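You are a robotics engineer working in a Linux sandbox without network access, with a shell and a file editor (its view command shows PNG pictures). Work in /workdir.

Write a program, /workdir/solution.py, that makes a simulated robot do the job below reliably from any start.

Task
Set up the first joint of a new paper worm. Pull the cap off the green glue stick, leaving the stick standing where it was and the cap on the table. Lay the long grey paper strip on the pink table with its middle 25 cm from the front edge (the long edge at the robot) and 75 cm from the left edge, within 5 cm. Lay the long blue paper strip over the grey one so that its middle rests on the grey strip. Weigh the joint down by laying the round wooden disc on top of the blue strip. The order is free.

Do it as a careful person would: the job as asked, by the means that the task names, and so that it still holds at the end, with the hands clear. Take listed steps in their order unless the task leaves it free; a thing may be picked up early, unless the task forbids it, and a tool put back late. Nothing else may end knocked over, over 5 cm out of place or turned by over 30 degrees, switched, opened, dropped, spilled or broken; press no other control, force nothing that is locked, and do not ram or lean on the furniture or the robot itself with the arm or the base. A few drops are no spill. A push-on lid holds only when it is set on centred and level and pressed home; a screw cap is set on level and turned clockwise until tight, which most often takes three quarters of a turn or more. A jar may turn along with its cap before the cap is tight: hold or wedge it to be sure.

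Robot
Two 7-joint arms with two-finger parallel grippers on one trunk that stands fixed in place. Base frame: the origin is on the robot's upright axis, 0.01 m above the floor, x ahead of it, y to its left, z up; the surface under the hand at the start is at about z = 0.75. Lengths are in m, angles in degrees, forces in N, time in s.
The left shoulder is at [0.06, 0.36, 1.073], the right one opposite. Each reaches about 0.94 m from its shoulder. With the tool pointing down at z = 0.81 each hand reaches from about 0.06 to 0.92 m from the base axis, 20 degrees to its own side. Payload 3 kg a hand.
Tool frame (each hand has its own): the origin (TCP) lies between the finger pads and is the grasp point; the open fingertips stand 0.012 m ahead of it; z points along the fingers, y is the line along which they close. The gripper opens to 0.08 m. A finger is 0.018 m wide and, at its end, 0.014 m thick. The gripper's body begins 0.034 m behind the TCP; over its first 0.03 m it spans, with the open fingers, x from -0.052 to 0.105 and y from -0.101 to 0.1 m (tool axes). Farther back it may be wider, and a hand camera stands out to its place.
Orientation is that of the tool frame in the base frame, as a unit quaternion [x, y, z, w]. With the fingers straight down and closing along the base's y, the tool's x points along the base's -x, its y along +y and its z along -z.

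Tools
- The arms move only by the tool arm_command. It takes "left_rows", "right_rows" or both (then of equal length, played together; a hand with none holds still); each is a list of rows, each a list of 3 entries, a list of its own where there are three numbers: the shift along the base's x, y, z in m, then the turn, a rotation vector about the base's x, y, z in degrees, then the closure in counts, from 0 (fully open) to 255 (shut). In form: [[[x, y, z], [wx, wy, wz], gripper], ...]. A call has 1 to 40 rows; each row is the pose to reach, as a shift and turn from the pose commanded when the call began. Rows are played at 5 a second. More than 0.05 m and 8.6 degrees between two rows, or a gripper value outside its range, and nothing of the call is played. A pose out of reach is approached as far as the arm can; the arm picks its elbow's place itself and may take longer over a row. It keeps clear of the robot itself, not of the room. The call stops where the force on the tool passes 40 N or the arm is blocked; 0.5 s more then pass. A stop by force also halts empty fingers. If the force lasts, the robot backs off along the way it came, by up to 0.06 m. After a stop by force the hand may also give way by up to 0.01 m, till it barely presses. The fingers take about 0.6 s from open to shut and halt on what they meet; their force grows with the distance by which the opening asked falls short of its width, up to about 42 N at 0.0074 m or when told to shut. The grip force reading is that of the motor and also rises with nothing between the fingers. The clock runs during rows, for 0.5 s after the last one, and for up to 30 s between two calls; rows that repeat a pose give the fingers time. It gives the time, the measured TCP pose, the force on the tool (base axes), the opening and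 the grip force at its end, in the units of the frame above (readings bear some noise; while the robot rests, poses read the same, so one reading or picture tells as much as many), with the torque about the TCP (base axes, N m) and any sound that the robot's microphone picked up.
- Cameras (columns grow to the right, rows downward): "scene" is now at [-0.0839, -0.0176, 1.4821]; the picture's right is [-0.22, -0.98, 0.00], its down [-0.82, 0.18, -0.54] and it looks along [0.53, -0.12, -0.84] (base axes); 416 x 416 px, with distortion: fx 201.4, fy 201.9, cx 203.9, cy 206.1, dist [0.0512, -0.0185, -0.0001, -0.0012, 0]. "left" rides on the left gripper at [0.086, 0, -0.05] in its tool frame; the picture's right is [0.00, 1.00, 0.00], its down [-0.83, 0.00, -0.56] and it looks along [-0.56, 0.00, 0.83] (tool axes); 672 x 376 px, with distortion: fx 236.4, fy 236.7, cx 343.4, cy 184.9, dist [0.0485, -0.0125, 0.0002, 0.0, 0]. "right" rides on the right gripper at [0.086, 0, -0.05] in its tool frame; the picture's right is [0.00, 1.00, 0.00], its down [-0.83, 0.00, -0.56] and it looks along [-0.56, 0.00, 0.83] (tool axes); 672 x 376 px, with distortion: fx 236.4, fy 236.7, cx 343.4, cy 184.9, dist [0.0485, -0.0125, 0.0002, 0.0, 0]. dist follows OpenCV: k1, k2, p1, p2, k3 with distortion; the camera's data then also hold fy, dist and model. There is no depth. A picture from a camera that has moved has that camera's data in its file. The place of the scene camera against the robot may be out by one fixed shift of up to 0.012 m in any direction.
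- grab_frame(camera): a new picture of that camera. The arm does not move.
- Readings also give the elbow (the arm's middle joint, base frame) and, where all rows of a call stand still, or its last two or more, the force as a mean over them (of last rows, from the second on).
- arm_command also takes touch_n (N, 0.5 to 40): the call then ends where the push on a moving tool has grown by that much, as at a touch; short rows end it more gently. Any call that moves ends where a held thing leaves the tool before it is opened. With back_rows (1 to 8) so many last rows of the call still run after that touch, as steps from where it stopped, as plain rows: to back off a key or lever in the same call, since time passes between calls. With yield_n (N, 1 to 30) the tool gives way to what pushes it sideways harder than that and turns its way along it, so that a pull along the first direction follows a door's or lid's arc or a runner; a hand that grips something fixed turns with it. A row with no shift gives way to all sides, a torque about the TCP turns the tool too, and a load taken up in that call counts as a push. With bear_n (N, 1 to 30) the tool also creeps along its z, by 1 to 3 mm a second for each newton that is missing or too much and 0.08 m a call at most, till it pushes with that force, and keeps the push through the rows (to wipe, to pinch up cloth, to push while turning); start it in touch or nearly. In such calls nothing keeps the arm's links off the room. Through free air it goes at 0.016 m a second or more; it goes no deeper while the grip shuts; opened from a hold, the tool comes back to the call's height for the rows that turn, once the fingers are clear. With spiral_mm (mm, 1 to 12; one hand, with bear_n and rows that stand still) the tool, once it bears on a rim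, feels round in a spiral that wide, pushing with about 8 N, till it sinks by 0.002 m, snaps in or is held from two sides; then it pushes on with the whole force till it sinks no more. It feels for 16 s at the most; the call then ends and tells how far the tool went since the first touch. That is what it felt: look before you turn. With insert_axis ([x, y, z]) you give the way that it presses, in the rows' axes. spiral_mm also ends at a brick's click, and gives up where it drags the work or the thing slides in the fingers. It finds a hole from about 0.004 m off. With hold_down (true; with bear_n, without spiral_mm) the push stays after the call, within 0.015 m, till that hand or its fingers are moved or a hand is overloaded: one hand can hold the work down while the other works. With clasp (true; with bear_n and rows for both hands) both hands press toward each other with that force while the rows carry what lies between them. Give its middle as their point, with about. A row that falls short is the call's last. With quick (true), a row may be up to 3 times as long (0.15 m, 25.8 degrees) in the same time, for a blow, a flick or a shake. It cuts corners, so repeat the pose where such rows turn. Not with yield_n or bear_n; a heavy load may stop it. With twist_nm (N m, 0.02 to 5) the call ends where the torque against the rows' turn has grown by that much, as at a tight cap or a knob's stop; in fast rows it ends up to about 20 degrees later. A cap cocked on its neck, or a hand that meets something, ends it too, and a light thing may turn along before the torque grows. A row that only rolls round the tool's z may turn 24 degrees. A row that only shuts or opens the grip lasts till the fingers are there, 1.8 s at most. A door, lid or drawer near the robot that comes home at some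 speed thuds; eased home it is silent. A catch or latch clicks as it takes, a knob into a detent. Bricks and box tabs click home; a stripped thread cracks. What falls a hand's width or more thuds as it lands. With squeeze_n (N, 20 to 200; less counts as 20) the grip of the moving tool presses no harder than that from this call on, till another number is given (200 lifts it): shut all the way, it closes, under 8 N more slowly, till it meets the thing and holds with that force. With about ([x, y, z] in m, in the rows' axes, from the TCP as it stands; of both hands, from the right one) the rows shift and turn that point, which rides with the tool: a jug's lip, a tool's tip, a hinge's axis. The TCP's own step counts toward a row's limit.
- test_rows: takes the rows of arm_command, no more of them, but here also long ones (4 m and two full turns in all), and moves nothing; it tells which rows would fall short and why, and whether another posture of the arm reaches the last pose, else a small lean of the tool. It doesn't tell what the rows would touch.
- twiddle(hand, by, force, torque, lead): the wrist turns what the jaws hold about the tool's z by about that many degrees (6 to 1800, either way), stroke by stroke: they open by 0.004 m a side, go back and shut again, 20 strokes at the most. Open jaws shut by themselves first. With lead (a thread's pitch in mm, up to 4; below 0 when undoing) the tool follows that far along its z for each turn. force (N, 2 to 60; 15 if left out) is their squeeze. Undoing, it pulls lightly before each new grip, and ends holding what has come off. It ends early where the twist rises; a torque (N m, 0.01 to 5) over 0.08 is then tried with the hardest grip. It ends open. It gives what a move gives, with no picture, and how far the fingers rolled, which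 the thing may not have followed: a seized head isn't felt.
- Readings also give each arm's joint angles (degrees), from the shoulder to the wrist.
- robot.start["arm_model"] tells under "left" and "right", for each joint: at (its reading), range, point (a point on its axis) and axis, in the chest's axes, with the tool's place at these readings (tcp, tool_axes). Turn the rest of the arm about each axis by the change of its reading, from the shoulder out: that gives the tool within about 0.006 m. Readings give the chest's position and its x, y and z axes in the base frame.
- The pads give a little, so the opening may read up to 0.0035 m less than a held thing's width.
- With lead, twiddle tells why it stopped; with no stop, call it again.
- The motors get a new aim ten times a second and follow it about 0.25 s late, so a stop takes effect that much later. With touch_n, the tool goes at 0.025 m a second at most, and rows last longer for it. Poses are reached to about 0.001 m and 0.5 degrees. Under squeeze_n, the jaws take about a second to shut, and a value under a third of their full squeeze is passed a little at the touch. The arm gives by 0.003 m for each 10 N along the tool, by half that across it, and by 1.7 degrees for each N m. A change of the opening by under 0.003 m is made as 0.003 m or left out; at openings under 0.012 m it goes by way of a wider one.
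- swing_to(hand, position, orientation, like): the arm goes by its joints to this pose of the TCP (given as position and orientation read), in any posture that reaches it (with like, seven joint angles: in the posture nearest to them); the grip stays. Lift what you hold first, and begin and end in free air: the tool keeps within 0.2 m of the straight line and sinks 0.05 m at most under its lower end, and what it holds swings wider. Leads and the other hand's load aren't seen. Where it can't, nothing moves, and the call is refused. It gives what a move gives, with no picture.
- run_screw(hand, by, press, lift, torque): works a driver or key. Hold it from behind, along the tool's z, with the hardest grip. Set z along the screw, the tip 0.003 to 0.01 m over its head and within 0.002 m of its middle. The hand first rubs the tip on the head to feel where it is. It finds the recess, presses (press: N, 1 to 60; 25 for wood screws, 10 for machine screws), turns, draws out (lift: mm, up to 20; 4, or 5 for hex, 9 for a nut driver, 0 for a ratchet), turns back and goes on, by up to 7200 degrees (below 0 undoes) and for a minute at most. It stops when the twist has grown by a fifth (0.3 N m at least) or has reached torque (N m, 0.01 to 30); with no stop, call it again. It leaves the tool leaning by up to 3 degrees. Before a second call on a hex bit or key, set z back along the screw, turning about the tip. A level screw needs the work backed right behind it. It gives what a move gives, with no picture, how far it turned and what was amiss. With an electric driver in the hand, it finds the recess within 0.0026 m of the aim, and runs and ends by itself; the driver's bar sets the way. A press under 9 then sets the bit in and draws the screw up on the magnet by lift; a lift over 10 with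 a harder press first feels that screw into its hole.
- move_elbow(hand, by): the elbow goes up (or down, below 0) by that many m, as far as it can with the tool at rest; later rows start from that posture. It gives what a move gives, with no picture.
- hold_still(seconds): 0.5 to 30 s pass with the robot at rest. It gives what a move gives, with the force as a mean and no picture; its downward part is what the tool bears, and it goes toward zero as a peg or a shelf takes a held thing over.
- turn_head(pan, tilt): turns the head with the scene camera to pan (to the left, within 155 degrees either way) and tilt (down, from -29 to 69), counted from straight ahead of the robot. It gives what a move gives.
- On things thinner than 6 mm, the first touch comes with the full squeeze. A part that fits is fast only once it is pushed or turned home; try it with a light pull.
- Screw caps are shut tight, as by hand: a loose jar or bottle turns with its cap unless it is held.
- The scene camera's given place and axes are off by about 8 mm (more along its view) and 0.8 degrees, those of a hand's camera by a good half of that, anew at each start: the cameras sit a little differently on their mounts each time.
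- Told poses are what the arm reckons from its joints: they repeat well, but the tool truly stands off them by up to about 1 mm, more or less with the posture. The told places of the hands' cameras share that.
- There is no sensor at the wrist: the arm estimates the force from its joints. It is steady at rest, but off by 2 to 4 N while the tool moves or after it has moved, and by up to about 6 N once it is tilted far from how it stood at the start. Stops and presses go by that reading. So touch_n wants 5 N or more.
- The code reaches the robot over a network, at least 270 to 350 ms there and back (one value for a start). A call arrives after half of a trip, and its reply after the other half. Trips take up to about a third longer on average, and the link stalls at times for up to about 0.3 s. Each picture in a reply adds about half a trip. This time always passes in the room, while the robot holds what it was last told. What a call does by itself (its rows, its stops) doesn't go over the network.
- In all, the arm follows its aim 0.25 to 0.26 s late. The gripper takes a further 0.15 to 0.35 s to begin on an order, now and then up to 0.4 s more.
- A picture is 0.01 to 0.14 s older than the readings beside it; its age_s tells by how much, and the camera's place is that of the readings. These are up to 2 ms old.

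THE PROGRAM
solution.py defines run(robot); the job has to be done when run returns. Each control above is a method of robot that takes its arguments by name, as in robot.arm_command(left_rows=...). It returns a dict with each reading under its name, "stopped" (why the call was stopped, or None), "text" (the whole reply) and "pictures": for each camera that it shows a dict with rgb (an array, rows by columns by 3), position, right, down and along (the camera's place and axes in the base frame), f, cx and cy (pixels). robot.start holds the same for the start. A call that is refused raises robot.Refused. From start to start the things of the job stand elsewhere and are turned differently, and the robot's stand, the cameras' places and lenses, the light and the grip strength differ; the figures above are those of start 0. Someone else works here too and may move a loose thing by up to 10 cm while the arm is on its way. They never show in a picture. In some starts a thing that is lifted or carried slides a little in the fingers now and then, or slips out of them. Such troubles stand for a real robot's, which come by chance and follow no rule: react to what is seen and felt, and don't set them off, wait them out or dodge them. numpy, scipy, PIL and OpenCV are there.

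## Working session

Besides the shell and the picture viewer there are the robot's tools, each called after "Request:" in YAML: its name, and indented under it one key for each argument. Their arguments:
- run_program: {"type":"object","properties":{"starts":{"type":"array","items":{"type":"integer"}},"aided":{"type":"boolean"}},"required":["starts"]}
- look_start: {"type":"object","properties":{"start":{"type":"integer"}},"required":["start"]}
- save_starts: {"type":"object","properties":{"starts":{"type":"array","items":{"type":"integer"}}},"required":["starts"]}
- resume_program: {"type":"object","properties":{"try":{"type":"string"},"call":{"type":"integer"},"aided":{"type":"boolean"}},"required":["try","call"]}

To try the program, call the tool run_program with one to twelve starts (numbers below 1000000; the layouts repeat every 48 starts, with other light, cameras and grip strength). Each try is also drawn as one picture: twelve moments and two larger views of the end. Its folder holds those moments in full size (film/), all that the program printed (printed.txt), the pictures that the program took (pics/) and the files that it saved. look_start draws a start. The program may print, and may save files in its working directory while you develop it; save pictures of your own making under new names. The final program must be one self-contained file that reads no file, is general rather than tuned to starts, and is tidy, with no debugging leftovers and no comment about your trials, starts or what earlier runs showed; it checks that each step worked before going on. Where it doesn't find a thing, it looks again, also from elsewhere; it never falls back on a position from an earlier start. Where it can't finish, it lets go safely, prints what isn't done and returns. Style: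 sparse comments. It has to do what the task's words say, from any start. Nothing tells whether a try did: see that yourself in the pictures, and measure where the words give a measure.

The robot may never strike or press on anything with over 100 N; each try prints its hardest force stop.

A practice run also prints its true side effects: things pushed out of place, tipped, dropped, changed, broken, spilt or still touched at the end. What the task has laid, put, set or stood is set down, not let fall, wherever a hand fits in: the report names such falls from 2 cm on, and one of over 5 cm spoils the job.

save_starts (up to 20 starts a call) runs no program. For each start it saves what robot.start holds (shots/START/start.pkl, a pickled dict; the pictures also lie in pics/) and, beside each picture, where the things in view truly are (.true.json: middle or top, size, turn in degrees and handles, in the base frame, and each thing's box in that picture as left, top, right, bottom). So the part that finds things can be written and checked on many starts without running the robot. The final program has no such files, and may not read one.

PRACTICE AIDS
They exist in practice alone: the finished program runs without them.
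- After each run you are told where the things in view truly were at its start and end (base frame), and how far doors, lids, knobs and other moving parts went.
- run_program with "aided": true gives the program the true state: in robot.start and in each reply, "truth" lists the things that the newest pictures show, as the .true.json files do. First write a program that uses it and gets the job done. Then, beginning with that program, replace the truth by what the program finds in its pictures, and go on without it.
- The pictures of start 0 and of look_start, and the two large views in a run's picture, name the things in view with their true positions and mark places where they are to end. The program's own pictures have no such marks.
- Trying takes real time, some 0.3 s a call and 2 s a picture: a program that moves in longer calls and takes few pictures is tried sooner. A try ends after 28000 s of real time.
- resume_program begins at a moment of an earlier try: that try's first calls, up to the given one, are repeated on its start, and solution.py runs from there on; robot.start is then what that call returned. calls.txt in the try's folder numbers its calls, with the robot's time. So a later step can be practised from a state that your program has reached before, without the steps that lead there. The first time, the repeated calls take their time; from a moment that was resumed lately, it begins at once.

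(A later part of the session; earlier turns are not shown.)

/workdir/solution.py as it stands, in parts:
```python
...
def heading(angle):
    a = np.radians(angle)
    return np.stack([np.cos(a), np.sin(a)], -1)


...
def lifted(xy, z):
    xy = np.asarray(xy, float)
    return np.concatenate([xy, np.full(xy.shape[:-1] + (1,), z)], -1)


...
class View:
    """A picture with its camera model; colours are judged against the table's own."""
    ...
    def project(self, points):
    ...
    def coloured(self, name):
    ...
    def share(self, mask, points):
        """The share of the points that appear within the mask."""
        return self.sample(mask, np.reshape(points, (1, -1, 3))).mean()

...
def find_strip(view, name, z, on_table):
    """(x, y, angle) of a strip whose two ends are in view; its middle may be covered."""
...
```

View /workdir/dev/ends_030.png

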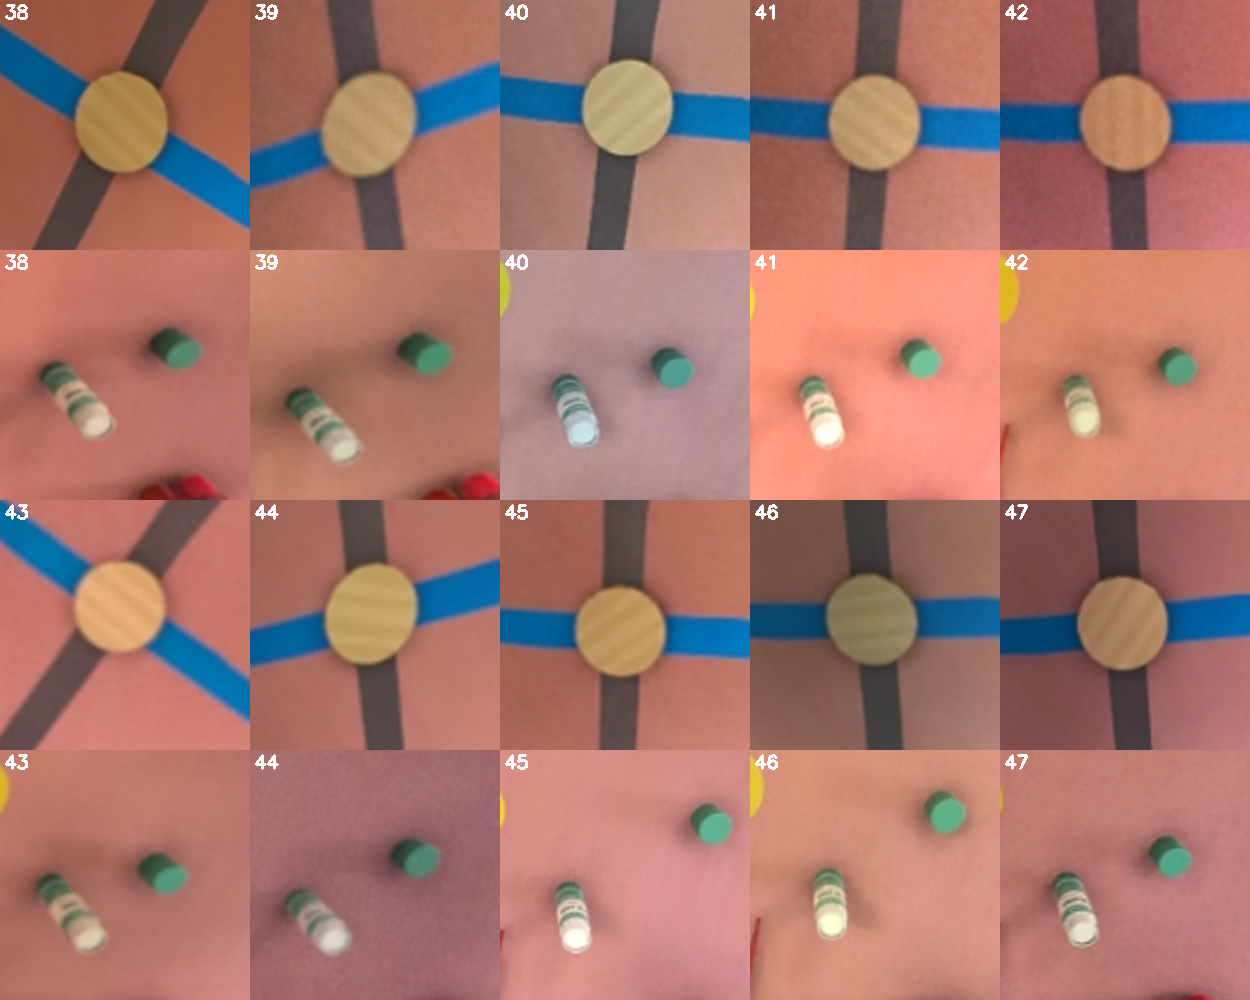

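```bash
cd /workdir && python3 - <<'E'
import numpy as np,glob,json,cv2
from PIL import Image
import solution as S
P={38:(.5,.156,.757),39:(.517,.104,.769),40:(.52,.07,.755),41:(.513,.055,.768),42:(.483,.026,.756),43:(.561,.167,.758),44:(.517,.077,.761),45:(.521,.028,.76),46:(.504,-.003,.768),47:(.506,.052,.765)}
tiles=[]
for s,j in P.items():
    p=np.array(j);best=None
    for f in sorted(glob.glob(f'runs/030_start{s}/pics/*.png')):
        if 'scene' in f: continue
        d=json.load(open(f[:-3]+'json'));d['rgb']=rgb=np.array(Image.open(f).convert('RGB'));v=S.View(d)
        u=v.project(p);h=.085*236/((p-v.origin)@v.axes[2])
        if not(h>0 and 60<u[0]<612 and 40<u[1]<300): continue
        b=S.find_strip(v,'blue',p[2],lambda xy:True)
        ring=S.lifted(p[:2]+.015*S.heading(np.arange(0,360,30)),p[2])
        if b is not None and np.linalg.norm(b[:2]-p[:2])<.035 and v.share(v.coloured('wood'),ring)<.1: best=(u,h,rgb,f)
    u,h,rgb,f=best;print(f)
    t=cv2.resize(cv2.getRectSubPix(rgb,(int(2*h),)*2,tuple(map(float,u))),(250,250),interpolation=cv2.INTER_CUBIC)
    cv2.putText(t,str(s),(4,18),0,.6,(255,255,255),2);tiles.append(t)
Image.fromarray(np.vstack([np.hstack(tiles[:5]),np.hstack(tiles[5:])])).save('dev/cross_030.png')
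E
rm -rf __pycache__; cmp solution.py runs/030_start47/solution.py && echo "solution.py is the file that ran"
```

```text
runs/030_start38/pics/087_left.png
runs/030_start39/pics/091_right.png
runs/030_start40/pics/103_right.png
runs/030_start41/pics/085_right.png
runs/030_start42/pics/103_right.png
runs/030_start43/pics/087_left.png
runs/030_start44/pics/108_right.png
runs/030_start45/pics/101_right.png
runs/030_start46/pics/087_right.png
runs/030_start47/pics/138_right.png
solution.py is the file that ran
```

View /workdir/dev/cross_030.png

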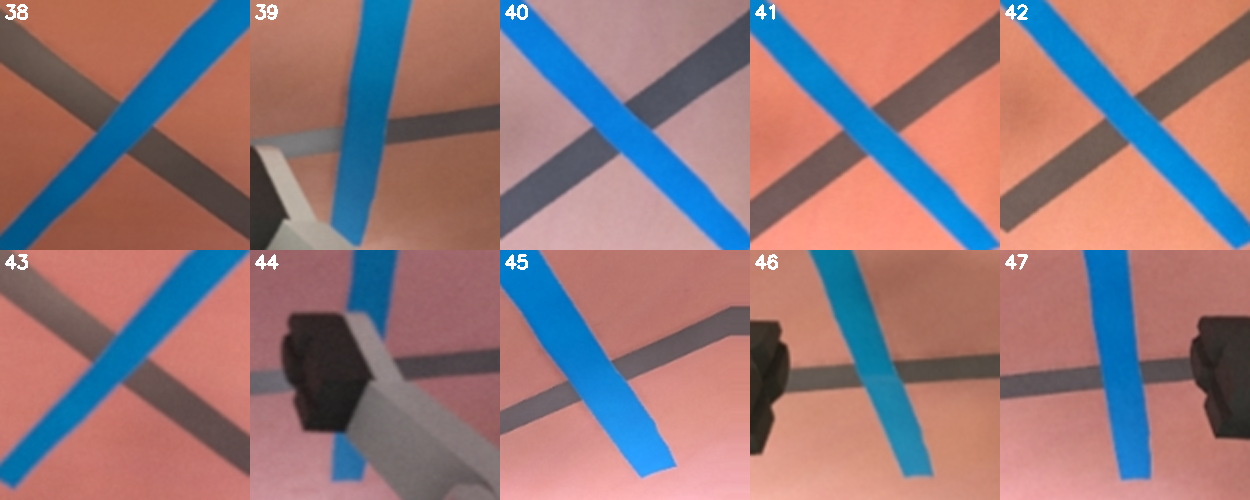

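```bash
cd /workdir && python3 - <<'E'
import glob,numpy as np
from PIL import Image
fs=[f for f in sorted(glob.glob('runs/030_start44/pics/*.png')) if int(f.split('/')[-1][:3])<108][-2:]
print(fs);Image.fromarray(np.hstack([np.array(Image.open(f).convert('RGB')) for f in fs])).save('dev/cross_44.png')
E
```

```text
['runs/030_start44/pics/103_right.png', 'runs/030_start44/pics/105_right.png']
```

View /workdir/dev/cross_44.png

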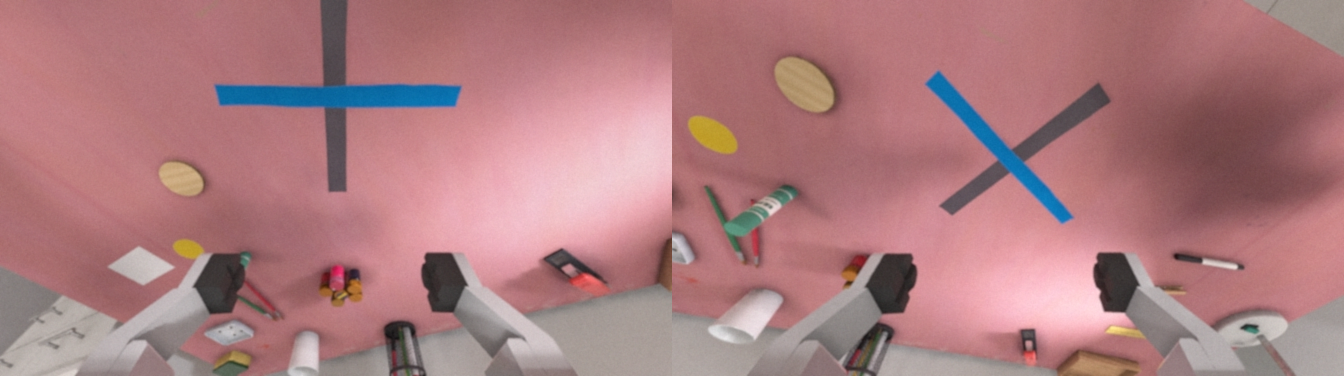

